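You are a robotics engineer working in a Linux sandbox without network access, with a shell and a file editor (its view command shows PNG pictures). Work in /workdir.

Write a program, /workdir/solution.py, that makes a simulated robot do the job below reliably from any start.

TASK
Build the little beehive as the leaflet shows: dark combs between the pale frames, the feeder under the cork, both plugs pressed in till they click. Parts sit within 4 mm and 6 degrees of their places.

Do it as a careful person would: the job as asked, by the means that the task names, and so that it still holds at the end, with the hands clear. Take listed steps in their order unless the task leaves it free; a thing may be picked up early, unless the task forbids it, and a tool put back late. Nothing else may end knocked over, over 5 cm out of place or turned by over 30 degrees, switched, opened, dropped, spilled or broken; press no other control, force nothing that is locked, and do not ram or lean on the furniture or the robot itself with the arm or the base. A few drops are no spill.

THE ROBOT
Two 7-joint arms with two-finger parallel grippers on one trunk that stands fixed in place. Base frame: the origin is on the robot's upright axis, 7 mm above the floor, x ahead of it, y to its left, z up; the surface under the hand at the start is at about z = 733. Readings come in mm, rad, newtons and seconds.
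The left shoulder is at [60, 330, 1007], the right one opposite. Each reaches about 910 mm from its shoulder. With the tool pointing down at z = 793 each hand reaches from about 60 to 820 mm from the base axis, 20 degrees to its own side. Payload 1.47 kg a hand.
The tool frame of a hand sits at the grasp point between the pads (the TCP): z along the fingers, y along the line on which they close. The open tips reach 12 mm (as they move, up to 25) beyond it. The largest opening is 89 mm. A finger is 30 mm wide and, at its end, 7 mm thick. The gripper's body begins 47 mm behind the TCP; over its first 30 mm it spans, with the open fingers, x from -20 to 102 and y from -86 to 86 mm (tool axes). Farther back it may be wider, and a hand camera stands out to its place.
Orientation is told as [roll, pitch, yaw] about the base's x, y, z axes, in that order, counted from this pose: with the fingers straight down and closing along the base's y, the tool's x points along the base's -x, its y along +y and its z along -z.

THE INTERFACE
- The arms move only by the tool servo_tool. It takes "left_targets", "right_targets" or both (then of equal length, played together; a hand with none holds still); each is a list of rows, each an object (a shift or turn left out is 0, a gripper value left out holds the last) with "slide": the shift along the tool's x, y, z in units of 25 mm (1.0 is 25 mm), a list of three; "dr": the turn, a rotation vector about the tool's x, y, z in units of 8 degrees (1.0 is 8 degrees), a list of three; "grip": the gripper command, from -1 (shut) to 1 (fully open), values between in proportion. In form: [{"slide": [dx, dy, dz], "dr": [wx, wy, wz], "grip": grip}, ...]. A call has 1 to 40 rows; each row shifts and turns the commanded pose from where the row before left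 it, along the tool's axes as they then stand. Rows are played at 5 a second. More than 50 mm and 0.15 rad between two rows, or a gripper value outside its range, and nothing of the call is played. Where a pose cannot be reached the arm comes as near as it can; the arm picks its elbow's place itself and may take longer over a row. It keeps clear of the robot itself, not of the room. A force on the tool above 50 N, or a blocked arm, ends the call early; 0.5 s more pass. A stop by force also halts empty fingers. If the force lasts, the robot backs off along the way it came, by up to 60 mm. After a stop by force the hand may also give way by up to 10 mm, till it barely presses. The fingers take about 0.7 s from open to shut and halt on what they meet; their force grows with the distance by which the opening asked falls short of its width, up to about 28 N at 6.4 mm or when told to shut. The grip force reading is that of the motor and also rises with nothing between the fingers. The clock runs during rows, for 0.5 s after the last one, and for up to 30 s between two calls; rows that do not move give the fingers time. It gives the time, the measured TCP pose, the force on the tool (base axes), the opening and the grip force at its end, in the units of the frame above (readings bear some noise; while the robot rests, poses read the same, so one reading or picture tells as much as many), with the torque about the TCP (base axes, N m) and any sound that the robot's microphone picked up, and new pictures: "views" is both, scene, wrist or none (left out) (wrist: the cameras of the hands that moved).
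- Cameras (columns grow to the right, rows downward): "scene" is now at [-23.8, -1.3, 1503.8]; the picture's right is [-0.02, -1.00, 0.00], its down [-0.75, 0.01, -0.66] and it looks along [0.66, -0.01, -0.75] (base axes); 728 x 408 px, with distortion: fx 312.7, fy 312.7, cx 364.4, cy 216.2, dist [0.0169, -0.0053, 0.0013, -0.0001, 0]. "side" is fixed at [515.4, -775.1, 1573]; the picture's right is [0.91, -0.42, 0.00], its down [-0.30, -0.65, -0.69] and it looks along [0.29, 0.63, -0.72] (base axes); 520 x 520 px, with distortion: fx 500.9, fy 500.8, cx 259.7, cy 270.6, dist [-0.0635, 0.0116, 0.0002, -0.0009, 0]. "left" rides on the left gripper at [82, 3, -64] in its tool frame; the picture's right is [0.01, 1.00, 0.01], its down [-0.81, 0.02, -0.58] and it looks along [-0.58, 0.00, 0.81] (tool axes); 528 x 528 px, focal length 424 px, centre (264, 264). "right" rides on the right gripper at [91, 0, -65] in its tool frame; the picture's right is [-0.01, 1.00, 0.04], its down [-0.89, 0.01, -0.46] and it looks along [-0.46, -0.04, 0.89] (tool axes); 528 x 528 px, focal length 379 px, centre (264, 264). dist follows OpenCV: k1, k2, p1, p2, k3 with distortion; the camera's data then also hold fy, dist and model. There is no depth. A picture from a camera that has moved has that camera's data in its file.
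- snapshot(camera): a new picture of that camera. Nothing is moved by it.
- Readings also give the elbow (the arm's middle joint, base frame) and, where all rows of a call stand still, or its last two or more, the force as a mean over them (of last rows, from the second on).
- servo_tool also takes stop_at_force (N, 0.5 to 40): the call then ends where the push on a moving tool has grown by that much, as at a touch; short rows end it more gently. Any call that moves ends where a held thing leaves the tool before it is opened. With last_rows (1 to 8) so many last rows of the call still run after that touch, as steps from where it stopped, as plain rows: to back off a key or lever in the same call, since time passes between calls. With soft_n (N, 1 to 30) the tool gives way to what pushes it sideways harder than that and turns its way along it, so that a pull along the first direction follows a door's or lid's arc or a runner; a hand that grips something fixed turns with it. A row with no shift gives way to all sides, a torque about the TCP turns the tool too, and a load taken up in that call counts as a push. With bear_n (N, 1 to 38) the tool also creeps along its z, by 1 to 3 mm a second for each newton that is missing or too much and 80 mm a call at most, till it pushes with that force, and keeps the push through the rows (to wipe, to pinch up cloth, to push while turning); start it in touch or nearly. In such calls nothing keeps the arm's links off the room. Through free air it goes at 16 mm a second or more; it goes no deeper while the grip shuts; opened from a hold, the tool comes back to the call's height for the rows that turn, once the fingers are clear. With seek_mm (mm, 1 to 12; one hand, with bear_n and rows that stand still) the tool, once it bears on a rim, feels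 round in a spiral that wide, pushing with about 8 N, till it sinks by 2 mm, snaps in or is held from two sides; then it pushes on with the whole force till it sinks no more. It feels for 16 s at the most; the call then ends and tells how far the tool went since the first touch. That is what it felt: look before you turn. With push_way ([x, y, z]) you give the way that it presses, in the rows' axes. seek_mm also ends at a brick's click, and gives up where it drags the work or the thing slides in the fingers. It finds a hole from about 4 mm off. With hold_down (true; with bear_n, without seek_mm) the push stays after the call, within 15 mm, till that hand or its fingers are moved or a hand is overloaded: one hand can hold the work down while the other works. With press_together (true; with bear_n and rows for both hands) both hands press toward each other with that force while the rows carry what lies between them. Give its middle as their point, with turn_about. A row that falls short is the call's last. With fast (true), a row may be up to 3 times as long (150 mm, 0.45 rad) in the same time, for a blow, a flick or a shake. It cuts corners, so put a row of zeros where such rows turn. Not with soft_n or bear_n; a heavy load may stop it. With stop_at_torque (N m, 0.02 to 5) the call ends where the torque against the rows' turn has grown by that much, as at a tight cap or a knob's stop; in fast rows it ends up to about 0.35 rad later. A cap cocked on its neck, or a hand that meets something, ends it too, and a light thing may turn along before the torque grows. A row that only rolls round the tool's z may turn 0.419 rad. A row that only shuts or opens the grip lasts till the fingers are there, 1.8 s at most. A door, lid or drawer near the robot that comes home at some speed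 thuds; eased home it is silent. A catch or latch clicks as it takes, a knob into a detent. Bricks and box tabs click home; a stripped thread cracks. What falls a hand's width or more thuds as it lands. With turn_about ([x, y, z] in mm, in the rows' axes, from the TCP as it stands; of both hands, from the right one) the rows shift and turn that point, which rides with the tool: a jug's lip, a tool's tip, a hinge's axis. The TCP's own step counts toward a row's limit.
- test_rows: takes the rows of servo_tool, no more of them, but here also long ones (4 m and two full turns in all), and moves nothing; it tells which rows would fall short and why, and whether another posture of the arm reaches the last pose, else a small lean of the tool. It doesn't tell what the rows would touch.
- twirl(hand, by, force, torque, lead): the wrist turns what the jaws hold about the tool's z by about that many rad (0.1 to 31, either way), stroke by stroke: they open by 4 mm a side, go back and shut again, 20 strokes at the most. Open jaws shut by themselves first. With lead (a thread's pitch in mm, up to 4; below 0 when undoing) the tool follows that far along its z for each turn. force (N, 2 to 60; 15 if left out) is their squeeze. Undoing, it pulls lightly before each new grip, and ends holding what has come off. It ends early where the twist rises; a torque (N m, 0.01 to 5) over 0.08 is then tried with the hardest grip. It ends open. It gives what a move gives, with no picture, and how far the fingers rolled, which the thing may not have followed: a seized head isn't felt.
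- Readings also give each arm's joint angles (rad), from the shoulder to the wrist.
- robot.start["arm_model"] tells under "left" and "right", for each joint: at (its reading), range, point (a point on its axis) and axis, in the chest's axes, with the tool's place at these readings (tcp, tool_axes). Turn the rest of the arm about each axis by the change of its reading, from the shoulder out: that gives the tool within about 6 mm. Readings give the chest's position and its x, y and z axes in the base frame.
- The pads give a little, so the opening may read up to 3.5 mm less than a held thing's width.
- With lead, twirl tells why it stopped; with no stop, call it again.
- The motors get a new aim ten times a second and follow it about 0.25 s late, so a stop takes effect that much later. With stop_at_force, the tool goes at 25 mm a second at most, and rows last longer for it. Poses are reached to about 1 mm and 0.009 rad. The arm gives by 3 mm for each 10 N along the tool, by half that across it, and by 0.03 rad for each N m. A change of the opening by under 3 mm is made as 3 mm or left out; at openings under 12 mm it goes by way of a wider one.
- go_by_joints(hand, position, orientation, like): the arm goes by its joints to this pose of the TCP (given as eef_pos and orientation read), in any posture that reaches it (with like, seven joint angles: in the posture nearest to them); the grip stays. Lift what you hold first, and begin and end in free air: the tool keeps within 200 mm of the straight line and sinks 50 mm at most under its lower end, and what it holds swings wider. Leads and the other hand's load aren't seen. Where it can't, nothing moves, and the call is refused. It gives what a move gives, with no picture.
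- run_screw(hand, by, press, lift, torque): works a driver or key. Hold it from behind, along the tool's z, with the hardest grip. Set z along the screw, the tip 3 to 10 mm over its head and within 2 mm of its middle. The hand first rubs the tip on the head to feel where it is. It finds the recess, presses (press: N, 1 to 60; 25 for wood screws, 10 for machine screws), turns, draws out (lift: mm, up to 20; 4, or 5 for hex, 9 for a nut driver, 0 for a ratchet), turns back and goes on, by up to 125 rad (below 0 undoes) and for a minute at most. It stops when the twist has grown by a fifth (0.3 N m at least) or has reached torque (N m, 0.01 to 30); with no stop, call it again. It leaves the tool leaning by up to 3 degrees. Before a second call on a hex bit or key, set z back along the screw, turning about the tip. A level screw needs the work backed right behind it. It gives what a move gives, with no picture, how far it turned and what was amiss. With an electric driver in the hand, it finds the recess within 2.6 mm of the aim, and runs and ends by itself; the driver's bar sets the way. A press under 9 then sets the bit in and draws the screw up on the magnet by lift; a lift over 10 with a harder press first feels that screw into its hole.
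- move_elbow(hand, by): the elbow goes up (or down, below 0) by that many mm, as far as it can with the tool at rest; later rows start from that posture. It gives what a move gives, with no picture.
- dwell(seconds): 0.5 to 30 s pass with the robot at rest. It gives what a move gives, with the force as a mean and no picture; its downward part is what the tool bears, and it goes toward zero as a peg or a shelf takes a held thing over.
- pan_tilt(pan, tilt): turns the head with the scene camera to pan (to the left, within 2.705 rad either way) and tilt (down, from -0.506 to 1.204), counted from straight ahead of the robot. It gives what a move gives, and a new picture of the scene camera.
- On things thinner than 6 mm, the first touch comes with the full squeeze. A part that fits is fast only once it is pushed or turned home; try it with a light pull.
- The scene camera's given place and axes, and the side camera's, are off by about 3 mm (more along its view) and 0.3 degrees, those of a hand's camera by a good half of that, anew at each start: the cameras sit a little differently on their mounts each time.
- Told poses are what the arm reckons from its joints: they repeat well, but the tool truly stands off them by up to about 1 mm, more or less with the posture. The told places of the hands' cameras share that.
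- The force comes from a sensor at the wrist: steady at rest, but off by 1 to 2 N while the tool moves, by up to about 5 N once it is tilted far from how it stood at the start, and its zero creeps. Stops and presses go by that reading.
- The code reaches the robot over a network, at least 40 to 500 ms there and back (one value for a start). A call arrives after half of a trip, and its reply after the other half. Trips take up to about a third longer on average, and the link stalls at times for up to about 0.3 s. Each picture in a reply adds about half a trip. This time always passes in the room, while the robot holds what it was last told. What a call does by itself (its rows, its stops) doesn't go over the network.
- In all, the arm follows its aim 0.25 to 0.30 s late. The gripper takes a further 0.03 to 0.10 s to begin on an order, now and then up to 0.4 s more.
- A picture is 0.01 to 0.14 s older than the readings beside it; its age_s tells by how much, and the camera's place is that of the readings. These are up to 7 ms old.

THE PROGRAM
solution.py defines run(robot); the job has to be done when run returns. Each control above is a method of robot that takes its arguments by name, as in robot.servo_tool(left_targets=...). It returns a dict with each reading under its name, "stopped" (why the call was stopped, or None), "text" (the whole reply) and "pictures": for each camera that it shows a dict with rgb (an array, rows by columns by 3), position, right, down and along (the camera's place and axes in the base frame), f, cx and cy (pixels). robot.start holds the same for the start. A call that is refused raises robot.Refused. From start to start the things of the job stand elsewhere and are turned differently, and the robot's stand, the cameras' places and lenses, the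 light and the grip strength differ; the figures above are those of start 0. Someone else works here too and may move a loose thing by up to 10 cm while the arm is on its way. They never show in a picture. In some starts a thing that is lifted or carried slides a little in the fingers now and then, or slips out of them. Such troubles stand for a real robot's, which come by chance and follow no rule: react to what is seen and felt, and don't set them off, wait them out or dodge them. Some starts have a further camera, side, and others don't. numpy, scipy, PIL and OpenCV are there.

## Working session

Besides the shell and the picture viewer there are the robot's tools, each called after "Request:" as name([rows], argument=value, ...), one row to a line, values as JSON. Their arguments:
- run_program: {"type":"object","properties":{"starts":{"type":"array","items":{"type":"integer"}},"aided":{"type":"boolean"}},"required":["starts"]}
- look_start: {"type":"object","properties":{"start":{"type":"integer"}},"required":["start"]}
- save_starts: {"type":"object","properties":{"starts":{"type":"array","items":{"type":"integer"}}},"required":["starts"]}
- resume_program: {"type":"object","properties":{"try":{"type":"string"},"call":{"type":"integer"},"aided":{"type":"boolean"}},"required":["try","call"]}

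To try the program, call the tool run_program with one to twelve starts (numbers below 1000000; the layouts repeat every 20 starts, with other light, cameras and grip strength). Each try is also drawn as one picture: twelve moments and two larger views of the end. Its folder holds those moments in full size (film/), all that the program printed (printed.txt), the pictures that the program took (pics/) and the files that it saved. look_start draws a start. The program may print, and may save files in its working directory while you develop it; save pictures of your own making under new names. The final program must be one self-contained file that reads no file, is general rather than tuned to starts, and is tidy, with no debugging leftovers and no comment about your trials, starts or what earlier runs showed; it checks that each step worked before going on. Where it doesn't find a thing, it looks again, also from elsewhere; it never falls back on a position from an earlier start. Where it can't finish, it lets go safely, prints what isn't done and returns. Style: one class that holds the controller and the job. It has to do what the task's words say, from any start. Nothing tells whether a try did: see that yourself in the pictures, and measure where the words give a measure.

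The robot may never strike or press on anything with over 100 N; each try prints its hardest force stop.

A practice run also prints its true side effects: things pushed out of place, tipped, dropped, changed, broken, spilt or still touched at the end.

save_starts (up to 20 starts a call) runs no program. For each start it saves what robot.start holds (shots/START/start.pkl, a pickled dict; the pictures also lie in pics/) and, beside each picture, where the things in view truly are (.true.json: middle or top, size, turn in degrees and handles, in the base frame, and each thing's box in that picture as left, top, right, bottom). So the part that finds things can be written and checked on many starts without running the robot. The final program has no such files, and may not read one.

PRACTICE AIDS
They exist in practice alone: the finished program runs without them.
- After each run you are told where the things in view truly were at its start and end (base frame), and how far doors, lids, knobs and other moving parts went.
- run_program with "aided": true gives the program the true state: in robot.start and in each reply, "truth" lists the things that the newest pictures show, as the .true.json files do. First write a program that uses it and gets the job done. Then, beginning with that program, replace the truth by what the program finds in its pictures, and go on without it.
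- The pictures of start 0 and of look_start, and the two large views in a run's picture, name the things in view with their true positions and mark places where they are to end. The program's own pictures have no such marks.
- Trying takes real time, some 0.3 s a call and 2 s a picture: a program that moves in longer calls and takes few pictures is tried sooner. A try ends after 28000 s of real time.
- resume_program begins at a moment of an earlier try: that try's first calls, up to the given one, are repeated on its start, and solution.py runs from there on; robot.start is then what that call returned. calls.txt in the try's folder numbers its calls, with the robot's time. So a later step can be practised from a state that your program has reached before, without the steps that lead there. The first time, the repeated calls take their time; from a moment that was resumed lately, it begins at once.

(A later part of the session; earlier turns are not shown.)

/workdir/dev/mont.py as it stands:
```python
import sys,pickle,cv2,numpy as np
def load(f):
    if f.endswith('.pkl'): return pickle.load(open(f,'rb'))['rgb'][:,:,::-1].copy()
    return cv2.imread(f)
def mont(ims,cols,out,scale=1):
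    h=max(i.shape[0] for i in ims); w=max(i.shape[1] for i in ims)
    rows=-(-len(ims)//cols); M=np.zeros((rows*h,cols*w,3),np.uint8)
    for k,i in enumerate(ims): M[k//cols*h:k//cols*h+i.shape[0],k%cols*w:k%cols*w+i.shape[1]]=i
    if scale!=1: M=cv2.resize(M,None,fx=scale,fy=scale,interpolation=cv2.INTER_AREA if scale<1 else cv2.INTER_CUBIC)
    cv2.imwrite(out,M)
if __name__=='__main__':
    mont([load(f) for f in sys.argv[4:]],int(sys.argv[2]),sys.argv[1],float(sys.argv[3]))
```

```bash
cd /workdir && cat src/65_planning.py src/70_handling.py src/80_job.py
```

```text
    # ------------------------------------------------------------ choosing grips and places

    def seat(self, part):
        base, place = STEPS[part.name]
        return self.parts[base].pose @ self.sized(place)

    def grips(self, part):
        return [(hand, grip) for grip in grips_for(part.kind, self.scale) for hand in HANDS
                if separation(grip.tool, gripper_boxes(grip.opening, self.mounts[hand][:3, 3]),
                              np.eye(4), part.form.boxes)[0] > 0]

    def picks(self, part, pose, grips):
        """The ways to take a part from a pose, the best first."""
        stances = [(hand, grip, self.stance(hand, pose @ grip.tool, grip.opening, (0, 0, RISE[part.kind]), [part], 1.0))
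                   for hand, grip in grips]
        return sorted((SimpleNamespace(hand=hand, grip=grip, joints=stance.joints, cost=stance.cost + grip.cost)
                       for hand, grip, stance in stances if stance), key=lambda pick: pick.cost)

    def hang_height(self, part, tool, width):
        """How far over its seat a frame is let go, since only the fingers' thin ends fit beside it."""
        return (part.kind in FRAMES) * (FRAME_TOP * self.scale - apply(tool, [0, 0, tip_of(width) - 8.5])[2])

    def put(self, part, hand, grip, goal):
        """The best way to set a part on a goal, in any of the turns in which it looks the same; or None."""
        stances, away = [], goal[:3, :3] @ [0, -30 * (part.kind == "slide"), RISE[part.kind]]
        goal = shift(z=self.hang_height(part, grip.tool, grip.width)) @ goal
        for yaw in np.linspace(0, 2 * np.pi, part.form.symmetry or 12, endpoint=False):
            stance = self.stance(hand, goal @ turn(z=yaw) @ grip.tool, grip.width, away, [part], -2.5)
            if stance:
                stances.append(SimpleNamespace(yaw=yaw, **vars(stance)))
        return min(stances, key=lambda stance: stance.cost, default=None)

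    def free_places(self, part, poses, margin):
        """Those of some poses in which a part lies on the table, clear of all else."""
        box = bounds(part.form.boxes)
        corners = np.array([(*corner, 1) for corner in itertools.product(*box.T)])
        poses = poses[self.inland(corners @ poses.transpose(0, 2, 1)).min(axis=1) > 25]
        return poses[self.room(poses, box[None], [part]) > margin]

    def plan(self, part):
        """How to take a part, and where to set it down for a new grip if it can't go straight to its seat."""
        grips, seat = self.grips(part), self.seat(part)
        picks = self.picks(part, part.pose, grips)
        if not picks:
            raise RuntimeError(f"no hand can take the {part.name}")
        direct = [(pick.cost + pick.grip.cost + put.cost, pick) for pick in picks[:30]
                  if (put := self.put(part, pick.hand, pick.grip, seat))]
        cost, best = min(direct, key=lambda item: item[0], default=(np.inf, None))
        choice = best, None
        if cost > picks[0].cost + 5:
            finals = sorted(((put.cost, hand, grip) for hand, grip in grips
                             if grip.cost < 2 and (put := self.put(part, hand, grip, seat))),
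                            key=lambda item: item[0] + 2 * item[2].cost)[:6]
            spots = np.array([flat(x, y, self.table, yaw * DEG) for x in range(340, 640, 30)
                              for y in range(-540, 541, 45) for yaw in range(0, 360, 30)])
            spots = self.free_places(part, spots, 35)
            spots = spots[np.argsort(norm(spots[:, :2, 3] - part.pose[:2, 3]) + norm(spots[:, :2, 3] - seat[:2, 3]))]
            for pick, spot in itertools.product(picks[:3], spots[:100]):
                put = pick.cost + 4 < cost and self.put(part, pick.hand, pick.grip, spot)
                for final_cost, *final in finals if put and pick.cost + put.cost + 4 < cost else ():
                    for again in self.picks(part, spot, [final]):
                        total = pick.cost + put.cost + again.cost + again.grip.cost + final_cost + 4
                        if total < cost:
                            cost, choice = total, (pick, spot)
        if choice[0] is None:
            raise RuntimeError(f"no way was found to bring the {part.name} to the hive")
        return choice

    def way_to_site(self):
        """Poses through which the floor can slide to where both hands work at ease; none if it lies there."""
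        floor = self.parts["floor"]
        box = bounds(floor.form.boxes)[None]

        def unease(poses):
            middles = (poses @ self.sized(STEPS["body"][1]))[:, :2, 3]
            stretch = np.max([norm(middles - arm.shoulder[:2]) for arm in self.arms.values()], axis=0)
            crowding = 50 - self.room(poses, box + [[0, 0, 0], [0, 0, 150]], [floor])
            return (np.maximum(stretch - 530, 0) + np.maximum(430 - middles[:, 0], 0) + crowding ** 2 / 15
                    + 0.1 * norm(poses[:, :2, 3] - floor.pose[:2, 3]))

        here = unease(floor.pose[None])[0]
        sites = np.array([flat(x, y, self.table, yaw_of(floor.pose))
                          for x in range(360, 660, 15) for y in range(-150, 151, 15)])
        sites = self.free_places(floor, sites, 10)
        least = min(10, self.room(floor.pose[None], box, [floor])[0] - 0.5)
        for cost, site in sorted(zip(unease(sites), sites), key=lambda item: item[0]):
            if cost > here - 45:
                break
            middle = between(floor.pose, site, 0.5)
            for far, angle in [(0, 0), *itertools.product((30, 60), np.arange(8) * np.pi / 4)]:
                stops = [floor.pose, shift(far * np.cos(angle), far * np.sin(angle)) @ middle, site]
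                path = [between(a, b, share) for a, b in zip(stops, stops[1:]) for share in np.linspace(0, 1, 12)]
                if self.room(np.array(path), box, [floor]).min() > least:
                    return stops[1:]
        return []

    # ------------------------------------------------------------ taking and setting down

    def take(self, part, pick):
        """Closes the fingers on a part, checking on the way that it still lies where it did."""
        hand, grip = pick.hand, pick.grip
        self.travel(hand, pick.joints, grip.opening)
        spread = (1, 1, 0, 0, 0, 0.4 * bool(part.form.symmetry))
        for height, step, options in ((40, 20, {}), (0, 4, dict(stop_at_force=6))):
            self.reach(hand, shift(z=height) @ part.pose @ grip.tool, step, **options)
            view = self.picture(hand)
            result = self.match(part, [view], part.pose, spread)
            if not is_sure(result, 0.1) or apart(result.pose, part.pose)[0] > 3.5:
                raise RuntimeError(f"the {part.name} is no longer where it was")
        self.set_gap(hand, 0)
        if not -4.5 < self.gap(hand) - grip.width < 3:
            raise RuntimeError(f"the fingers missed the {part.name}")
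        self.held = SimpleNamespace(part=part, hand=hand, grip=grip, width=self.gap(hand), pose=inverse(grip.tool))

    def watch(self, base=None):
        """Measures how the held part sits in the fingers, and where the part lies that is to take it."""
        held = self.held
        tool, views = self.tool(held.hand), [self.picture(held.hand)]
        pivot = tool @ shift(z=tip_of(held.width) - 8)
        result = self.match(held.part, views, tool @ held.pose, (0.7, 0.7, 0, 0.7, 0.7, 0.5), shift(*pivot[:3, 3]))
        slid = self.match(held.part, views, tool @ held.pose, (6, 1, 6, 2, 8, 1), pivot)
        if slid.quality > result.quality + 0.12:
            result = self.match(held.part, views, slid.pose, (3, 0.5, 3, 1, 2, 0.5), pivot)
        if is_sure(result, 0.1):
            held.pose = inverse(tool) @ result.pose
        held.part.pose = tool @ held.pose
        if base:
            self.track(base, views, (1, 1, 0, 0, 0, 0.3))
        return is_sure(result, 0.1)

    def over(self, goal, height):
        """The tool pose that holds the part at a height over a goal."""
        return shift(z=height) @ goal @ inverse(self.held.pose)

    def carry(self, goal):
        """Lifts the held part and brings it over a goal."""
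        held = self.held
        self.glide(held.hand, shift(z=12) @ self.aims[held.hand], 4)
        self.glide(held.hand, shift(z=RISE[held.part.kind] - 12) @ self.aims[held.hand], 12)
        self.watch()
        put = self.put(held.part, held.hand, SimpleNamespace(tool=inverse(held.pose), width=held.width), goal)
        if put is None:
            raise RuntimeError(f"the {held.part.name} sits badly in the fingers")
        held.pose = held.pose @ turn(z=-put.yaw)
        self.travel(held.hand, put.joints)

    def touch_down(self, goal, short=-3.0):
        """Lowers the held part on a goal till it bears, or to `short` over it. Gives the height that is left."""
        hand = self.held.hand
        self.glide(hand, self.over(goal, short), 1.5, stop_at_force=5)
        return self.tool(hand)[2, 3] - self.over(goal, 0)[2, 3]

    def release(self):
        """Opens the fingers as far as there is room, and draws them up."""
        held, self.held = self.held, None
        tool = self.tool(held.hand)
        held.part.pose = tool @ held.pose
        gaps = np.arange(held.width + 3.5, held.grip.opening + 0.1)
        free = [gap for gap in gaps if self.room(tool[None], finger_boxes(gap), [held.part])[0] > 1]
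        self.set_gap(held.hand, max(free, default=held.width + 3.5 + 6 * (held.part.kind not in FRAMES)))
        self.glide(held.hand, shift(z=15) @ self.aims[held.hand], 3)
        self.glide(held.hand, shift(z=10) @ self.aims[held.hand] @ shift(z=-35))

    def set_down(self, spot):
        self.watch()
        self.reach(self.held.hand, self.over(spot, 8), 10)
        self.touch_down(spot)
        self.release()

    def insert(self):
        """Lowers the held part into its seat, feeling round for it if it lands on a rim."""
        held, part, hand = self.held, self.held.part, self.held.hand
        base, entry = self.parts[STEPS[part.name][0]], ENTRY[part.kind] * self.scale
        off_wall = part.kind == "slide"
        self.watch(base)
        self.reach(hand, self.over(self.seat(part) @ shift(y=-30 * off_wall), RISE[part.kind]), 10)
        self.reach(hand, self.over(self.seat(part) @ shift(y=-5 * off_wall), entry + 8), 5, stop_at_force=6)
        for x, y in [(0, 0), (0, 0), (0, 0.9), (0, -0.9), (0.9, 0), (-0.9, 0), (0.9, 0.9), (-0.9, 0.9), (-0.9, -0.9), (0.9, -0.9)]:
            self.watch(base)
            goal, short = self.seat(part) @ shift(x, y), self.hang_height(part, inverse(held.pose), held.width) or -3
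            if part.kind == "slide":
                goals = np.array([goal @ turn(x=lean * DEG) for lean in (1, 2, 3, 4, 5)])
                goal = goals[np.argmax(np.minimum(self.room(goals @ inverse(held.pose), finger_boxes(held.width), [part]), 1))]
            self.reach(hand, self.over(goal, entry + 3), 3)
            if self.touch_down(goal, short) < (entry - 4 if part.kind in FRAMES else min(0.6 * entry, 5)):
                return
            self.glide(hand, self.over(goal, entry + 7), 4)
        raise RuntimeError(f"the {part.name} did not go into its seat")

    def press_in(self):
        """Sets the held plug into its hole and presses till it clicks."""
        part, hand = self.held.part, self.held.hand
        entry = ENTRY[part.kind] * self.scale
        for height in (entry + 14, entry + 2):
            self.watch(self.parts["crown"])
            self.reach(hand, self.over(self.seat(part), height), 6)
        self.clicked = False
        self.touch_down(self.seat(part), 4)
        self.servo(hand, [{}] * 5, None, bear_n=36, seek_mm=3)

    # ------------------------------------------------------------ the job

    def bring_floor(self):
        """Slides the floor by a cleat to where both hands reach it."""
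        floor = self.parts["floor"]
        self.locate(floor)
        stops = self.way_to_site()
        if not stops:
            return True
        ways = [(pick.cost + put.cost + norm(pick.joints - put.joints), pick)
                for pick in self.picks(floor, floor.pose, self.grips(floor))
                if (put := self.put(floor, pick.hand, pick.grip, stops[-1]))]
        if not ways:
            raise RuntimeError("no hand can slide the floor")
        self.take(floor, min(ways, key=lambda item: item[0])[1])
        for stop in stops:
            self.glide(self.held.hand, self.over(stop, 0.5), 8)
        self.release()
        return False

    def is_seated(self, part):
        views = self.look_at(part)
        base = self.parts[STEPS[part.name][0]]
        self.track(base, views, (2, 2, 0, 0, 0, 0.7))
        turning = 0.7 * bool(part.form.symmetry)
        result = self.match(part, views, self.seat(part), (1.5, 1.5, 0, 0.5, 0.5, turning))
        loose = self.match(part, views, self.seat(part), (1.5, 1.5, 4, 2, 2, turning))
        if loose.quality > result.quality + 0.08 or part.kind == "body":
            result = loose
        corners = list(itertools.product(*bounds(part.form.boxes).T))
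        errors = np.abs(apply(result.pose, corners) - apply(self.seat(part), corners)).max(axis=0)
        if is_sure(result):
            part.pose = result.pose
        return is_sure(result) and np.all(errors < [4, 4, min(4, 0.55 * ENTRY[part.kind])])

    def add(self, part):
        """One go at bringing a part to its seat. Tells whether it sits there now."""
        self.locate(part)
        pick, spot = self.plan(part)
        self.take(part, pick)
        self.carry(self.seat(part) if spot is None else spot)
        if spot is not None:
            self.set_down(spot)
            return False
        if part.form.symmetry:
            self.insert()
        else:
            self.press_in()
        self.release()
        return self.is_seated(part)

    def back_off(self):
        """After a setback: lets go of what is held, and lifts the hand clear."""
        hand = self.busy
        if self.held:
            self.glide(hand, shift(z=-250) @ self.tool(hand), 4, stop_at_force=4)
            self.release()
        elif hand and self.clearance(hand, self.joints(hand), self.gap(hand))[0] < 25:
            self.set_gap(hand, min(self.gap(hand) + 8, 89))
            self.glide(hand, shift(z=45) @ self.tool(hand), 8)

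    def persist(self, step, tries):
        for _ in range(tries):
            try:
                if step():
                    return True
            except (RuntimeError, self.robot.Refused) as setback:
                print("Setback:", setback)
                self.back_off()
        return False

    def build(self):
        if self.persist(lambda: self.take_stock(self.survey()) is None, 2):
            self.persist(self.bring_floor, 4)
            for name in STEPS:
                if not self.persist(functools.partial(self.add, self.parts[name]), 4):
                    break
                self.built.append(name)
        if self.busy:
            self.park(self.busy)
        missing = [name for name in STEPS if name not in self.built]
        print("Not in place: " + ", ".join(missing) if missing else "The hive is built.")


def run(robot):
    HiveBuilder(robot).build()
```

```bash
cd /workdir && cat dev/trace.py dev/L.py dev/show.py dev/sm.sh dev/ed.py; ls runs | tail -30; nproc; free -g
```

```text
# ================= DEV TRACE
import pickle, time, traceback
np.set_printoptions(precision=1, suppress=True, linewidth=220)
KIND={'hive floor':'floor','yellow hive body':'body','pale wax frame':'pale','dark comb frame':'dark','green feeder':'feeder','crown board':'crown','blue entrance slide':'slide','zinc hive roof':'roof','cork bung':'cork','red cell plug':'plug'}
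def six(M): return np.r_[M[:3,3], rotvec(M)/DEG]
class Spy:
    def __init__(s, robot, owner): s.r=robot; s.o=owner; s.start=robot.start; s.Refused=robot.Refused
    def __getattr__(s, name):
        f=getattr(s.r,name); o=s.o
        def g(**kw):
            o.calls+=1
            try: r=f(**kw)
            except s.Refused as e: o.log('REFUSED',name,e); raise
            if name=='snapshot': o.truth=r.get('truth'); return r
            h=kw.get('hand') or ('left' if 'left_targets' in kw else 'right')
            extra={k:v for k,v in r.items() if k not in s.start and 'mean' not in k and 'joints allow' not in k and 'stopped in' not in k}
            rows=kw.get(h+'_targets',[]); d=np.sum([x.get('slide',[0,0,0]) for x in rows],0)*25 if rows else ''
            dq=np.abs(np.array(r[h+'_joint angles'])-kw['like']).max() if 'like' in kw else 0
            o.line=('   .',name[0]+h[0],d,*[f'{k[:4]}{v:g}' for k,v in kw.items() if isinstance(v,(int,float))],'at',np.array(r[h+'_eef_pos']),'F',np.array(r[h+'_ft_force']),'g',r[h+'_finger_gap'],f'DQ {dq:.2f}' if dq>.15 else '',(r['stopped'] or '').split(';')[0].split(': ')[-1].replace('the force on the tool changed by as much as was asked','TOUCH'),extra or '')
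            return r
        return g
class Traced(HiveBuilder):
    def __init__(s, robot):
        s.calls=0; s.f=open('log.txt','w'); s.vs=[]; s.ms=[]; s.truth=None; s.states=[]
        super().__init__(Spy(robot,s))
    def log(s,*a): print(s.calls,*['['+' '.join(f'{y+0:g}' for y in x.round(1))+']' if isinstance(x,np.ndarray) else x for x in a if not (isinstance(x,str) and not x)],file=s.f,flush=True)
    def note(s,reply,hand,aim):
        s.reading=reply; s.log(*s.line,*(('off',np.r_[s.tool(hand)[:3,3]-aim[:3,3],apart(aim,s.tool(hand))[1]/DEG]) if aim is not None else ())); return super().note(reply,hand,aim)
    def picture(s,hand):
        v=super().picture(hand); v.id=len(s.vs); v.truth=s.truth
        s.vs.append(dict(hand=hand,stated=v.stated,pose=v.pose,f=v.f,centre=v.centre,fingers=v.fingers,truth=s.truth,call=s.calls)); return v
    def match(s,part,views,guess,spread,pivot=None):
        r=super().match(part,views,guess,spread,pivot)
        mid=bounds(part.form.boxes).mean(0); c=apply(r.pose,mid); ts=[t for t in views[-1].truth or [] if KIND.get(t['name'])==part.kind]; e=''
        if ts: t=min(ts,key=lambda t:norm(c-t['centre'])); e=f"err {' '.join(f'{y:.1f}' for y in c-t['centre'])} tilt {tilt_of(r.pose)/DEG:.1f}/{t['tilt']}"
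        P=shift(*apply(guess,mid)) if pivot is None else pivot
        s.log(f'  m{len(s.ms)}',part.name,'held' if pivot is not None else '',f'v{views[0].id}+{len(views)-1} q {r.quality:.2f} w {r.weakest:.2f} n {r.pieces:.0f} d',six(inverse(P)@r.pose@inverse(guess)@P),e,'' if is_sure(r) else 'UNSURE')
        s.ms.append(dict(name=part.name,views=[v.id for v in views],guess=guess,spread=spread,pivot=pivot,pose=r.pose,q=r.quality,w=r.weakest,n=r.pieces,poses={p.name:p.pose for p in s.others()}))
        return r
    def state(s): return {**{k:getattr(s,k) for k in ('table','scale','mounts','mount_errors','table_edge','busy')},'built':list(s.built),'poses':{p.name:p.pose for p in s.others()},'call':s.calls,'reading':{k:v for k,v in s.reading.items() if k!='pictures'},'arms':s.arms}
    def add(s,part): s.states.append(s.state()); return super().add(part)
    def is_seated(s,part,*a):
        r=super().is_seated(part,*a); s.log('SEAT',part.name,r,six(inverse(s.seat(part))@part.pose)); return r
    def watch(s,*a):
        b=s.held.pose; r=super().watch(*a); P=shift(z=16); d=six(inverse(P)@s.held.pose@inverse(b)@P)
        if norm(d)>2.5 or not r: s.log('SLID' if r else 'BLIND',s.held.part.name,d)
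        return r
    def take(s,part,pick):
        s.log('TAKE',part.name,pick.hand,f'cost {pick.cost:.1f} lean {180-tilt_of(part.pose@pick.grip.tool)/DEG:.0f} width {pick.grip.width:.1f}','t',s.reading['time']); return super().take(part,pick)
    def touch_down(s,*a,**k):
        r=super().touch_down(*a,**k); s.log(f' DOWN {s.held.part.name} left {r:.1f}'); return r
    def back_off(s):
        s.log('SETBACK',traceback.format_exc().strip().split('\n')[-1]); return super().back_off()
    def dump(s): pickle.dump(dict(vs=s.vs,ms=s.ms,states=s.states+[s.state()]),open('trace.pkl','wb'))
def run(robot):
    b=Traced(robot); t0=time.time()
    try: b.build()
    except Exception: print(traceback.format_exc()[-600:]); b.log(traceback.format_exc())
    b.dump(); print(f"t {b.reading['time']:.0f} real {time.time()-t0:.0f} calls {b.calls} pics {len(b.vs)}")
import os; os.environ['OMP_NUM_THREADS']=os.environ['OPENBLAS_NUM_THREADS']='1'
import sys,glob,pickle,time,functools
sys.path.insert(0,'/workdir/dev')
_src=''.join(open(f).read() for f in sorted(glob.glob('/workdir/src/[1-8]*.py'))); open('/tmp/all.py','w').write(_src); exec(compile(_src,'/tmp/all.py','exec'))
from mont import mont
np.set_printoptions(precision=2,suppress=True,linewidth=200)
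cv2.setNumThreads(1)
KIND={'hive floor':'floor','yellow hive body':'body','pale wax frame':'pale','dark comb frame':'dark','green feeder':'feeder','crown board':'crown','blue entrance slide':'slide','zinc hive roof':'roof','cork bung':'cork','red cell plug':'plug'}
def scaled(s): return np.diag([s,s,s,1.])
def mview(p):
    v=make_view(p); v.rgb=p['rgb']; return v
def survey(s):
    st,out=pickle.load(open(glob.glob(f'/workdir/runs/00[89]_start{s}/survey.pkl')[0],'rb'))
    vs=[]
    for c,r in out[:-1]:
        v=mview(r['pictures'][c]); v.hand=c; vs.append(v)
    tr={}
    for c,r in out:
        for t in r['truth']:
            if t['name'] in KIND: tr[(t['name'],tuple(np.round(np.array(t['centre'])/1)))]=t
    return st,vs,list(tr.values())
def draw(v,items,k=2,im=None):
    if im is None:
        im=cv2.resize(v.rgb[:,:,::-1],None,fx=k,fy=k,interpolation=cv2.INTER_CUBIC); im=(255*(im/255.)**.75).astype(np.uint8)
    for form,M,solids in items:
        C=inverse(v.pose)@M; e=visible_edges(v,form,C,solids)
        for p in project(v,apply(C,e[:,:3])): cv2.circle(im,tuple(np.round(((p+.5)*k-.5)*16).astype(int)),14,(255,255,0),-1,cv2.LINE_AA,4)
    return im
P12=pickle.load(open('/workdir/dev/meas.pkl','rb'))
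def v12(name,run='006'):
    p=pickle.load(open(f'/workdir/runs/{run}_start12/{name}.pkl','rb')); v=mview(p); st=p['state']
    h='L' if norm(p['position']-st['left_eef_pos'])<norm(p['position']-st['right_eef_pos']) else 'R'
    v.pose=v.stated@twist([P12[h+c] for c in 'xyz']+[P12[h+c]*DEG for c in 'abc']); v.hand=dict(L='left',R='right')[h]; v.state=st; v.truth=p['truth']
    v.tool=shift(*st[v.hand+'_eef_pos']); v.tool[:3,:3]=Rotation.from_euler('xyz',st[v.hand+'_orientation']).as_matrix(); v.tool=v.tool@TOOL_DOWN
    return v
def p12(c): return flat(P12[c+'x'],P12[c+'y'],P12['z'],P12.get(c+'a',0)*DEG)
def tune(name,obs,rng=4,absax=(0,1)):
    """obs: (view, form, M, solids). scans each distinct coordinate."""
    E=[];S=[];O=[];J=[]; R=int(rng*3)+3
    for v,f,M,sol in obs:
        C=inverse(v.pose)@M; e=visible_edges(v,f,C,sol)
        if len(e)<3: continue
        *w,sl=trace(v,e,C); s,o=edge_peaks(v,*w,R); E.append(e);S.append(s*np.minimum(1,norm(w[1])/6)[:,None]);O.append(o);J.append(sl.reshape(-1,3,4)[:,:,3]@C[:3,:3])
    E,S,O,J=map(np.vstack,(E,S,O,J)); straight=(abs(E[:,3:])>1e-6).sum(1)==1
    groups=[]
    if len(f.profile):
        r=norm(E[:,:2])
        for val in np.unique(r.round(2)): groups.append(('r',val,(abs(r-val)<.01)*(J[:,:2]*E[:,:2]).sum(1)/r))
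    for a in range(3):
        if len(f.profile) and a<2: continue
        c=(abs(E[:,a]) if a in absax else E[:,a]).round(2); ok=(straight|(a==2))&(abs(E[:,3+a])<1e-6)
        for val in np.unique(c[ok]):
            m=ok&(c==val)
            if m.sum()>25: groups.append(('xyz'[a],val,m*J[:,a]*(np.sign(E[:,a]) if a in absax else 1)))
    d=np.zeros(len(groups)); q=d.copy(); G=np.array([g[2] for g in groups]); ds=np.arange(-rng,rng+.01,.1)
    for it in range(3):
        for k in range(len(G)):
            m=G[k]!=0; base=(d@G-d[k]*G[k])[m]; Sm,Om=S[m],O[m]
            sc=[(Sm/(1+(Om-(base+x*G[k][m])[:,None])**2)**2).max(1).mean()-.002*abs(x) for x in ds]; d[k]=ds[np.argmax(sc)]; q[k]=max(sc)
    print(name,'; '.join(f'{g[0]} {g[1]}->{g[1]+x:.1f} ({qq:.2f})' for g,x,qq in zip(groups,d,q)))
def refit(views,form,M,sig,solids=(),**kw):
    sig=np.array(sig,float); sig[3:]*=DEG; c=shift(*bounds(form.boxes).mean(0))
    pose=lambda x: M@c@twist(x*sig)@inverse(c)
    r=fit([(v,form,list(solids)) for v in views],lambda x:[inverse(v.pose)@pose(x) for v in views],6,**kw)
    return pose(r.values),r
def offline(s):
    st,vs,tr=survey(s); B=HiveBuilder(SimpleNamespace(start=st))
    for h in HANDS: B.mounts[h]=inverse(B.tool(h))@make_view(st['pictures'][h]).pose
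    for v in vs: v.fingers=(v.pose@inverse(B.mounts[v.hand]),finger_boxes(89)+[[-1.5],[1.5]])
    return B,vs,tr
def terr(B,p,tr):
    c=apply(p.pose,bounds(p.form.boxes).mean(0)); ts=[t for t in tr if KIND.get(t['name'])==p.kind]
    if not ts: return c.round(0)
    t=min(ts,key=lambda t:norm(c-t['centre'])); n=p.form.symmetry
    return np.r_[c-t['centre'],wrap((yaw_of(p.pose)-t['yaw']*DEG)*n)/DEG/max(n,1)].round(1)
def calibrated(s):
    B,vs,tr=offline(s); B.table,B.scale,B.mount_errors,poses=pickle.load(open(f'/tmp/cal{s}.pkl','rb'))
    for k,p in poses.items(): B.add_part(k,p)
    for v in vs: v.pose=v.stated@B.mount_errors[v.hand]
    return B,vs,tr
def cropat(v,P,items,k=3,size=(300,300)):
    return cv2.getRectSubPix(draw(v,items,k),size,tuple(k*project(v,apply(inverse(v.pose),P))))
def stock(s):
    st,B=pickle.load(open(f'/workdir/dev/stock/{s}.pkl','rb')); b=HiveBuilder(SimpleNamespace(start=st)); b.__dict__.update(B)
    for p in list(b.parts.values()):
        if p.kind!='leaflet': b.add_part(p.name,p.pose)
    return b
def plan_image(B,extra=(),k=.3):
    im=np.full((int(1000*k),int(1500*k),3),255,np.uint8); px=lambda P:np.int32(np.c_[750-P[:,1],1150-P[:,0]]*k)
    cv2.polylines(im,[px(B.table_edge)],True,(0,160,0))
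    for M,bx,c in [(p.pose,p.form.boxes,(90,90,90)) for p in B.others()]+list(extra):
        for b in bx: cv2.polylines(im,[cv2.convexHull(px(apply(M,list(itertools.product(*b.T)))).copy())],True,c)
    return im
def rundir(tag): return sorted(glob.glob(f'/workdir/runs/*start{tag}') if str(tag).isdigit() else glob.glob(f'/workdir/runs/{tag}'))[-1]
class Run:
    def __init__(s,tag):
        s.d=rundir(tag); s.__dict__.update(pickle.load(open(s.d+'/trace.pkl','rb')))
        s.files=sorted(glob.glob(s.d+'/pics/*.png'),key=lambda f:int(f.split('/')[-1].split('_')[0])); s.files=[f for f in s.files if '/000_' not in f][-len(s.vs):]
    def view(s,i):
        d=s.vs[i]; P=d['stated']; v=mview(dict(rgb=cv2.imread(s.files[i])[:,:,::-1],position=P[:3,3],right=P[:3,0],down=P[:3,1],along=P[:3,2],f=d['f'],cx=264,cy=264)); v.__dict__.update(d); v.id=i
        v.pose=v.stated@s.states[-1]['mount_errors'][v.hand] if i<16 else d['pose']; return v
    def builder(s,k=-1,poses=None):
        st=s.states[k]; b=HiveBuilder.__new__(HiveBuilder); b.__dict__.update(st); b.parts={}; b.held=None
        for n,p in (poses or st['poses']).items(): b.add_part(n,p)
        return b
    def redo(s,k,spread=None,guess=None):
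        m=s.ms[k]; b=s.builder(poses=m['poses']); p=b.parts.get(m['name']) or b.add_part(m['name'])
        return b.match(p,[s.view(i) for i in m['views']],m['guess'] if guess is None else guess,spread or m['spread'],m['pivot'])
    def show(s,k,zoom=1,pose=None):
        m=s.ms[k]; b=s.builder(poses=m['poses']); p=b.parts.get(m['name']) or b.add_part(m['name']); ims=[]
        for i in m['views'][:4]:
            v=s.view(i); im=draw(v,[(p.form,m['pose'] if pose is None else pose,[(o.pose,o.form.boxes) for o in b.others(p)]+[v.fingers])],zoom); cv2.putText(im,f"m{k} v{i} {m['name']} {m['q']:.2f}",(4,16),0,.55,(255,255,255),2); ims.append(im)
        return ims
def six(M): return np.r_[M[:3,3], rotvec(M)/DEG]
# show.py cols zoom run m12 v3 ... [run m..]
from L import *
ims=[]; z=float(sys.argv[2])
for a in sys.argv[3:]:
    if a[0]=='m': ims+=R.show(int(a[1:]),z)
    elif a[0]=='v': ims.append(draw(R.view(int(a[1:])),[],z))
    else: R=Run(a)
mont(ims,int(sys.argv[1]),'/workdir/v/a.png')
#!/bin/sh
for d in /workdir/runs/$1*; do echo "== $(basename $d): $(grep -E 'SLID|BLIND|SETBACK|SEAT.*False|REFUSED|DOWN' $d/log.txt | sed -E 's/^[0-9]+ +DOWN (.).*left /\1/; s/RuntimeError: //' | cut -c1-70 | tr '\n' ';')"; done
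import glob
def sub(a,b,n=1):
    hits=[(f,open(f).read()) for f in sorted(glob.glob('/workdir/src/*.py'))+['/workdir/dev/trace.py']]
    c=sum(s.count(a) for f,s in hits)
    assert c==n,(c,a)
    for f,s in hits:
        if a in s: open(f,'w').write(s.replace(a,b))
def func(name,new):
    """replace a def (method or function) in src by name"""
    import re
    done=0
    for f in sorted(glob.glob('/workdir/src/*.py')):
        L=open(f).read().split('\n')
        for i,l in enumerate(L):
            m=re.match(r'( {0,4})def '+name+r'\(',l)
            if m:
                ind=len(m.group(1)); j=i+1
                while j<len(L) and (not L[j].strip() or len(L[j])-len(L[j].lstrip())>ind): j+=1
                while not L[j-1].strip(): j-=1
                new_l=new.strip('\n').split('\n') if new.strip() else []
                L[i:j+(0 if new_l else 1)]=new_l; open(f,'w').write('\n'.join(L)); done+=1; break
    assert done==1,(name,done)
009_start55
009_start56
009_start57
009_start58
009_start59
010_start19
010_start3
011_start19
012_start1
012_start19
012_start3
012_start4
013_start19
014_start1
014_start3
014_start4
014_start7
015_start1
015_start3
015_start7
016_start0
016_start10
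016_start11
016_start13
016_start14
016_start2
016_start5
016_start6
016_start8
016_start9
2
               total        used        free      shared  buff/cache   available
Mem:               3           0           3           0           0           3
Swap:              0           0           0
```

```bash
cd /workdir && grep -n "TAKE crown" runs/016_start5/log.txt | head; awk '/SEAT feeder/{f=1} f' runs/016_start5/log.txt | head -60 | cut -c1-200
```

```text
443:336 TAKE crown right cost 2.0 lean 35 width 10.8 t 546.2
546:403 TAKE crown right cost 0.2 lean 0 width 10.8 t 627.9
645:467 TAKE crown right cost 0.2 lean 0 width 10.8 t 709.4
655:476 TAKE crown right cost 0.3 lean 0 width 10.8 t 723.0
331 SEAT feeder True [1.2 1.1 0 0.5 -0.5 0]
332    . gr at [476.4 81.6 977.4] F [0.1 -0.9 0.6] g 88.7 off [-0.2 0 -0.8 0.2]
333    . gr at [758.1 -47.7 893.8] F [-0.1 -1.9 1.3] g 88.7 off [0.4 -0.7 -0.1 0.2]
335    . gr at [766 6.1 894.2] F [0.2 -1.3 1.5] g 88.7 off [0.1 0.5 0.3 0.2]
336   m172 crown v99+1 q 0.66 w 0.59 n 469 d [-0.4 0.2 0 0 0 -0.1] err 0.3 -0.4 -0.8 tilt 0.0/0
336 TAKE crown right cost 2.0 lean 35 width 10.8 t 546.2
337    . sr [0 0 0] at [766.1 5.8 894.2] F [0.1 -1.6 1.6] g 32.9 off [0.2 0.2 0.3 0.2]
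338    . gr at [855 -67.7 804.4] F [0.5 -0.6 0.7] g 32.9 off [0.5 0.6 0.2 0.1]
339    . sr [0 0 0] at [854.9 -67.7 804] F [0.2 -1.1 1.2] g 32.9 off [0.4 0.6 -0.2 0.1]
340   m173 crown v101+0 q 0.68 w 0.68 n 110 d [-0.4 0.3 0 0 0 -0.1] err -0.1 -0.1 -0.8 tilt 0.0/0
341    . sr [-22.9 0 32.8] stop6 at [854.9 -68.4 764.3] F [0.3 -1.4 1.3] g 32.9 off [0.4 -0.1 0.1 0.1]
342   m174 crown v102+0 q 0.56 w 0.53 n 83 d [-0.4 0.3 0 0 0 0] err -1.1 -0.0 -0.8 tilt 0.0/0
343    . sr [0 0 0] at [854.8 -68.2 764.6] F [0.4 -1.1 2.1] g 11.2 off [0.3 0.1 0.4 0.1]
344    . sr [6.9 0 -9.8] at [854.1 -67.4 775.7] F [0 -1 0] g 11.2 off [-0.4 0.9 -0.5 0.2]
345    . sr [16.1 0 -22.9] at [854.5 -68.5 803.6] F [0 -0.8 -0.6] g 11.2 off [0 -0.2 -0.6 0.2]
346   m175 crown held v103+0 q 0.55 w 0.46 n 96 d [0 0.1 0 -0.1 -0.2 -0.1] err -0.7 -0.5 -0.6 tilt 0.2/0
346   m176 crown held v103+0 q 0.57 w 0.43 n 96 d [0.5 -0.2 -0.5 0 -0.3 0.2] err -0.7 -0.4 0.3 tilt 0.5/0
347    . gr at [854.6 -68.7 870.3] F [0.2 -1.4 0.1] g 11.2 off [-0.2 -0.1 -3.6 0.1]
348    . gr at [565.8 15.7 1002.8] F [0 -0.7 -0.5] g 11.2 off [-0.4 -0.1 -0.3 0.3]
349    . gr at [431.4 -21.2 929.3] F [0.2 -0.7 -0.2] g 11.2 off [-0.2 0.2 -0.3 0.2]
350   m177 crown held v104+0 q 0.53 w 0.47 n 95 d [0.1 0.4 0 0.6 -0.1 0.2] err 0.3 0.3 0.5 tilt 0.7/0
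350   m178 crown held v104+0 q 0.52 w 0.42 n 96 d [-0.2 -0.2 -0.1 0.3 -0.7 0] err 0.3 0.2 0.5 tilt 0.8/0
350   m179 body v104+0 q 0.00 w 0.00 n 0 d [0 0 0 0 0 0] err 0.1 -0.9 0.1 tilt 0.1/0 UNSURE
351    . sr [0.1 0.1 0.2] at [431.9 -21.2 929.1] F [0.1 -0.8 -0.4] g 11.2 off [0.3 0.5 -0.5 0.2]
352    . sr [-15.3 0 21.5] stop6 at [432 -21.8 903] F [0.1 -0.6 -0.2] g 11.2 off [0.4 -0.1 -0.2 0.2]
353   m180 crown held v105+0 q 0.56 w 0.48 n 95 d [-0.5 -0.2 0 -0.1 0 -0.1] err -0.6 0.3 0.0 tilt 0.1/0
353   m181 crown held v105+0 q 0.55 w 0.40 n 96 d [0 0.5 0.1 -0.1 0.1 0] err -0.6 0.2 -0.1 tilt 0.1/0
353   m182 body v105+0 q 0.62 w 0.58 n 39 d [-0.1 2.3 0 0 0 0] err -0.0 1.4 0.1 tilt 0.1/0
354    . sr [-4.7 -1.2 2.7] at [432.1 -18.9 898] F [0.2 -0.7 -0.3] g 11.2 off [0.1 0.3 -0.2 0.1]
355    . sr [-6.7 0 9.5] stop5 at [432.2 -19.2 896.3] F [-0.4 -1.2 1.3] g 11.2 TOUCH off [0.2 0 9.7 0.2]
355  DOWN crown left 6.7
356    . sr [3.3 0.2 -4.9] at [431.9 -19.6 902] F [0.6 -0.7 -0.4] g 11.2 off [-0.1 -0.4 -0.2 0.4]
357   m183 crown held v106+0 q 0.55 w 0.46 n 95 d [0.3 0.4 0 0.1 -0.1 0.1] err 0.5 -0.3 -0.0 tilt 0.2/1
357   m184 crown held v106+0 q 0.57 w 0.42 n 96 d [-0.5 -0.4 0.1 0 0.1 -0.1] err 0.5 -0.3 -0.6 tilt 0.5/1
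357   m185 body v106+0 q 0.58 w 0.55 n 38 d [0.3 2.6 0 0 0 0] err 0.3 4.0 0.1 tilt 0.1/0
358    . sr [-4 -0.8 2.1] at [432 -17.1 897.9] F [0.1 -0.5 0.2] g 11.2 off [-0.1 -0.2 -0.3 0.3]
359    . sr [-6.7 0 9.5] stop5 at [432.3 -17.1 896.2] F [0 -1.3 1.3] g 11.2 TOUCH off [0.2 -0.2 9.6 0.2]
359  DOWN crown left 6.6
360    . sr [3.3 0.2 -5] at [431.5 -17.3 901.9] F [-0.1 -0.6 -0.3] g 11.2 off [-0.6 -0.4 -0.3 0.4]
361   m186 crown held v107+0 q 0.58 w 0.49 n 95 d [0.1 -0.2 0 0.1 0 0] err 0.2 -0.2 -0.1 tilt 0.2/0
361   m187 crown held v107+0 q 0.58 w 0.39 n 95 d [0.2 0 0.1 0 -0.2 0] err 0.2 -0.2 -0.1 tilt 0.1/0
361   m188 body v107+0 q 0.72 w 0.81 n 38 d [-0.2 2.2 0 0 0 0.1] err 0.1 6.2 0.1 tilt 0.1/0
362    . sr [-3.5 -0.5 2.4] at [431.8 -15.2 898] F [0.3 -0.5 -0.5] g 11.2 off [-0.2 0.2 -0.2 0.2]
363    . sr [-6.7 0 9.5] stop5 at [431.9 -15.5 896.1] F [-0.1 -0.7 1] g 11.2 TOUCH off [-0.1 -0.1 9.6 0.1]
363  DOWN crown left 6.6
364    . sr [3.5 -0.1 -4.9] at [431.9 -15.8 901.9] F [-0.2 -0.7 -0.4] g 11.2 off [-0.1 -0.4 -0.3 0.2]
365   m189 crown held v108+0 q 0.61 w 0.49 n 95 d [-0.3 0.2 0 -0.1 -0.1 0.1] err 0.3 -0.4 -0.0 tilt 0.2/0
365   m190 crown held v108+0 q 0.62 w 0.45 n 95 d [-0.1 0.2 -0.3 0.2 0 0] err 0.3 -0.4 0.2 tilt 0.1/0
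365   m191 body v108+0 q 0.75 w 0.84 n 38 d [0.8 0.1 0 0 0 0] err 0.9 6.2 0.1 tilt 0.1/0
366    . sr [-3.3 -1 2.5] at [431.9 -13.8 897.6] F [0.3 -0.7 -0.2] g 11.2 off [-0.7 0.1 -0.6 0.2]
367    . sr [-6.7 -0.1 9.5] stop5 at [432.2 -13.8 895.9] F [-0.2 -1.1 1.1] g 11.2 TOUCH off [-0.4 0.1 9.3 0.3]
367  DOWN crown left 6.3
368    . sr [3.8 -0.3 -5] at [433 -14.5 901.5] F [-0.1 -1.1 -0.4] g 11.2 off [0.4 -0.6 -0.7 0.5]
369   m192 crown held v109+0 q 0.47 w 0.40 n 96 d [-0.4 0.6 0 -0.4 0.1 0] err -0.9 0.2 -0.6 tilt 0.2/0
369   m193 crown held v109+0 q 0.61 w 0.43 n 95 d [0.2 0 -1.4 0.2 -0.2 0] err -0.8 0.4 1.0 tilt 0.5/0
369   m194 crown held v109+0 q 0.61 w 0.44 n 95 d [0 0 0 0 0 0] err -0.8 0.4 1.0 tilt 0.5/0
369   m195 body v109+0 q 0.65 w 0.63 n 39 d [1.2 0.3 0 0 0 0] err 2.0 6.6 0.1 tilt 0.1/0
370    . sr [-1.8 -0.4 5.2] at [433.1 -15.8 896.9] F [0.1 -0.5 -0.2] g 11.2 off [-0.3 -0.5 0 0.6]
371    . sr [-0.3 -0.5 -0.2] at [434.1 -14.8 896.6] F [0.3 -0.6 0.1] g 11.2 off [0.7 0.5 -0.3 0.2]
372    . sr [-6.8 -0.1 9.4] stop5 at [434.6 -14.4 895.8] F [0 -0.6 0.9] g 11.2 TOUCH off [1.2 0.9 10.5 0.1]
```

```bash
cd /workdir && ls runs/016_start6 runs/016_start6/film; sh dev/sm.sh 016_start6; sh dev/sm.sh 016_start13
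```

```text
runs/016_start6:
calls.txt
film
film.png
log.txt
pics
printed.txt
solution.py
trace.pkl

runs/016_start6/film:
00_0s.png
01_24s.png
02_81s.png
03_106s.png
04_134s.png
05_169s.png
06_242s.png
07_300s.png
08_375s.png
09_464s.png
10_636s.png
11_727s.png
== 016_start6: b0.2;s26.4;s26.3;s-1.9;p18.2;p6.9;d5.4;d4.0;d17.7;d4.6;p2.7;f1.8;c1.5;348 SEAT crown False [-1.9 0.2 3.6 -0.2 1.5 -0.4];c1.0;p4.4;c7.2;r-0.5;
== 016_start13: 72 REFUSED go_by_joints it found no way there; nothing moved;73 REFUSED go_by_joints it found no way there; nothing moved;75 REFUSED go_by_joints it found no way there; nothing moved;b-1.4;s0.5;141 SLID pale 1 [-0.8 0.6 3.8 -1.1 0.3 0.2];p3.7;d3.4;d4.5;228 BLIND dark 3 [0 0 0 0 0 0];231 BLIND dark 3 [0 0 0 0 0 0];d17.0;d4.1;p4.4;f2.5;325 SLID crown [0.1 -0.2 5.1 0.3 -0.1 -0.2];c1.5;p3.8;386 SLID cork [-0.8 0.2 1.6 1.2 1.9 0];c7.2;r-0.0;
```

```bash
cd /workdir && for s in 0 2 5 8 9 10 11 13 14; do echo "== $s"; grep -B3 -E "SLID" runs/016_start$s/log.txt | grep -E "SLID|held" | awk '/SLID/{print prev; print $0; next}{prev=$0}' | sed -E 's/ +/ /g; s/ w [0-9.]+ n/ n/; s/d \[[^]]*\] err/err/' | paste - - | cut -c1-150 | head -9; done
```

```text
== 0
74 m48 body held v27+0 q 0.73 n 143 err 0.1 1.3 -0.3 tilt 0.7/1	74 SLID body [-5.4 0 6.2 0.3 -0.2 0.1]
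102 m60 slide held v35+0 q 0.65 n 66 err -2.1 -1.4 -0.9 tilt 0.9/0	102 SLID slide [-3.1 1.3 0.4 0.2 0.2 -0.4]
106 m63 slide held v36+0 q 0.52 n 68 err 0.3 2.6 -0.1 tilt 2.3/1	106 SLID slide [0.8 0.9 2.9 0.3 2.6 0.8]
161 m80 slide held v50+0 q 0.73 n 68 err -1.0 1.9 0.7 tilt 0.6/0	161 SLID slide [1.8 1.6 5.4 1.3 1.5 0.4]
357 m165 pale 2 held v106+0 q 0.65 n 46 err 0.8 0.4 -2.5 tilt 1.0/0	357 SLID pale 2 [-1.5 0.8 3.7 0.1 0.6 -0.1]
387 m178 feeder held v114+0 q 0.57 n 106 err -1.7 0.2 -2.6 tilt 1.0/0	387 SLID feeder [-2.1 -0.9 1.6 0.1 -0.9 0.1]
570 m283 crown held v160+0 q 0.70 n 108 err 0.1 0.9 -0.4 tilt 1.5/1	570 SLID crown [-0.8 0.3 1.6 -0.5 -1.9 0]
630 m317 crown held v174+0 q 0.59 n 112 err 0.2 1.3 -0.4 tilt 3.1/3	630 SLID crown [0.7 -1.2 2.4 -0.3 -3.7 -0.1]
== 2
75 m49 body held v27+0 q 0.70 n 69 err -0.7 -0.6 -0.2 tilt 3.5/4	75 SLID body [-3.9 0 6.1 0.3 3.4 0.2]
107 m64 slide held v36+0 q 0.69 n 63 err 1.0 1.3 -0.7 tilt 1.8/0	107 SLID slide [-1.8 -0.3 1.1 0.2 1.9 0.2]
386 m201 plug held v116+0 q 0.67 n 70 err -1.9 -2.1 -2.5 tilt 0.6/0	386 SLID plug [-2.9 -0.3 3.1 0.4 1.1 0]
442 m224 cork held v131+0 q 0.54 n 54 err -0.3 0.5 -0.5 tilt 1.9/2	442 SLID cork [-1.7 0 2.6 0.8 -2.1 0]
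== 5
105 m62 slide held v36+0 q 0.65 n 60 err -3.2 5.4 4.2 tilt 3.1/1	105 SLID slide [6.8 -0.6 -3.9 0.3 -3 0.3]
158 m89 pale 1 held v49+0 q 0.53 n 54 err 0.8 0.4 -3.1 tilt 0.7/0	158 SLID pale 1 [0.1 0.3 2.6 0.6 0 0]
161 m93 pale 1 held v50+0 q 0.62 n 38 err -0.1 0.5 -1.0 tilt 0.8/0	161 SLID pale 1 [-0.3 -0.1 -2.9 -0.6 -0.6 0]
317 m164 feeder held v95+0 q 0.59 n 96 err 0.2 1.4 -2.8 tilt 1.2/0	317 SLID feeder [-0.5 -0.1 5.9 0.1 -1.5 0.3]
== 8
104 m60 slide held v35+0 q 0.81 n 66 err -0.3 -1.3 -0.1 tilt 2.4/2	104 SLID slide [-1.1 1 7.2 -0.2 2.3 -0.1]
115 m71 slide held v38+0 q 0.80 n 68 err -1.3 -0.6 -0.1 tilt 0.4/0	115 SLID slide [1.2 0 5 -0.1 1.2 -0.1]
151 m89 pale 1 held v48+0 q 0.64 n 49 err -0.1 -1.5 -0.3 tilt 0.7/1	151 SLID pale 1 [-1.5 0.3 7.1 0.7 0.1 -0.2]
178 m101 dark 1 held v56+0 q 0.56 n 70 err -0.3 -0.9 2.2 tilt 1.5/1	178 SLID dark 1 [2.8 0.2 6.2 0.7 -1.2 -0.1]
219 m125 dark 2 held v68+0 q 0.65 n 54 err 1.1 0.7 3.1 tilt 1.3/1	219 SLID dark 2 [2.8 0.4 0.3 -1.1 -0.2 -0.3]
224 m129 dark 2 held v69+0 q 0.66 n 52 err 0.3 -1.5 1.4 tilt 4.3/3	224 SLID dark 2 [-1.3 -0.1 2.1 0.2 -4.3 -0.1]
346 m186 crown held v105+0 q 0.70 n 95 err -0.2 -1.4 -0.3 tilt 1.1/1	346 SLID crown [-1.6 -0.4 2.3 -0.9 0.4 -0.3]
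== 9
75 m48 body held v27+0 q 0.64 n 100 err -1.4 -1.4 0.9 tilt 0.8/1	75 SLID body [-1.6 -0.1 5.1 -0.4 0.3 0]
== 10
== 11
124 m67 slide held v44+0 q 0.81 n 64 err -2.6 -0.1 -1.0 tilt 1.0/0	124 SLID slide [-3.3 0.3 1.7 -0.1 1.1 0]
167 m91 pale 1 held v56+0 q 0.57 n 62 err -1.3 1.5 1.9 tilt 2.3/1	167 SLID pale 1 [-0.3 0 -1.5 -0.2 2.1 -0.2]
395 m201 plug held v122+0 q 0.64 n 74 err -2.6 -0.3 -1.0 tilt 1.3/0	395 SLID plug [-2.9 0.6 3.6 3.1 2.3 0]
== 13
141 m77 pale 1 held v45+0 q 0.67 n 62 err -0.1 -0.5 -1.9 tilt 1.2/0	141 SLID pale 1 [-0.8 0.6 3.8 -1.1 0.3 0.2]
325 m167 crown held v100+0 q 0.56 n 115 err 0.0 0.5 0.6 tilt 0.4/1	325 SLID crown [0.1 -0.2 5.1 0.3 -0.1 -0.2]
386 m195 cork held v117+0 q 0.62 n 64 err -0.3 -0.9 -0.7 tilt 0.2/0	386 SLID cork [-0.8 0.2 1.6 1.2 1.9 0]
== 14
104 m62 slide held v36+0 q 0.66 n 64 err 0.5 0.7 -2.0 tilt 0.8/0	104 SLID slide [-0.9 -0.2 3.3 -0.1 0.9 0.1]
136 m77 pale 1 held v45+0 q 0.72 n 49 err -0.2 0.0 -2.0 tilt 0.7/1	136 SLID pale 1 [0 0.5 10.6 0.3 0.4 -0.1]
344 m183 feeder held v101+0 q 0.62 n 81 err -1.7 -0.9 -3.4 tilt 1.2/0	344 SLID feeder [-0.7 0.1 2.4 -0.4 -1.1 0]
```

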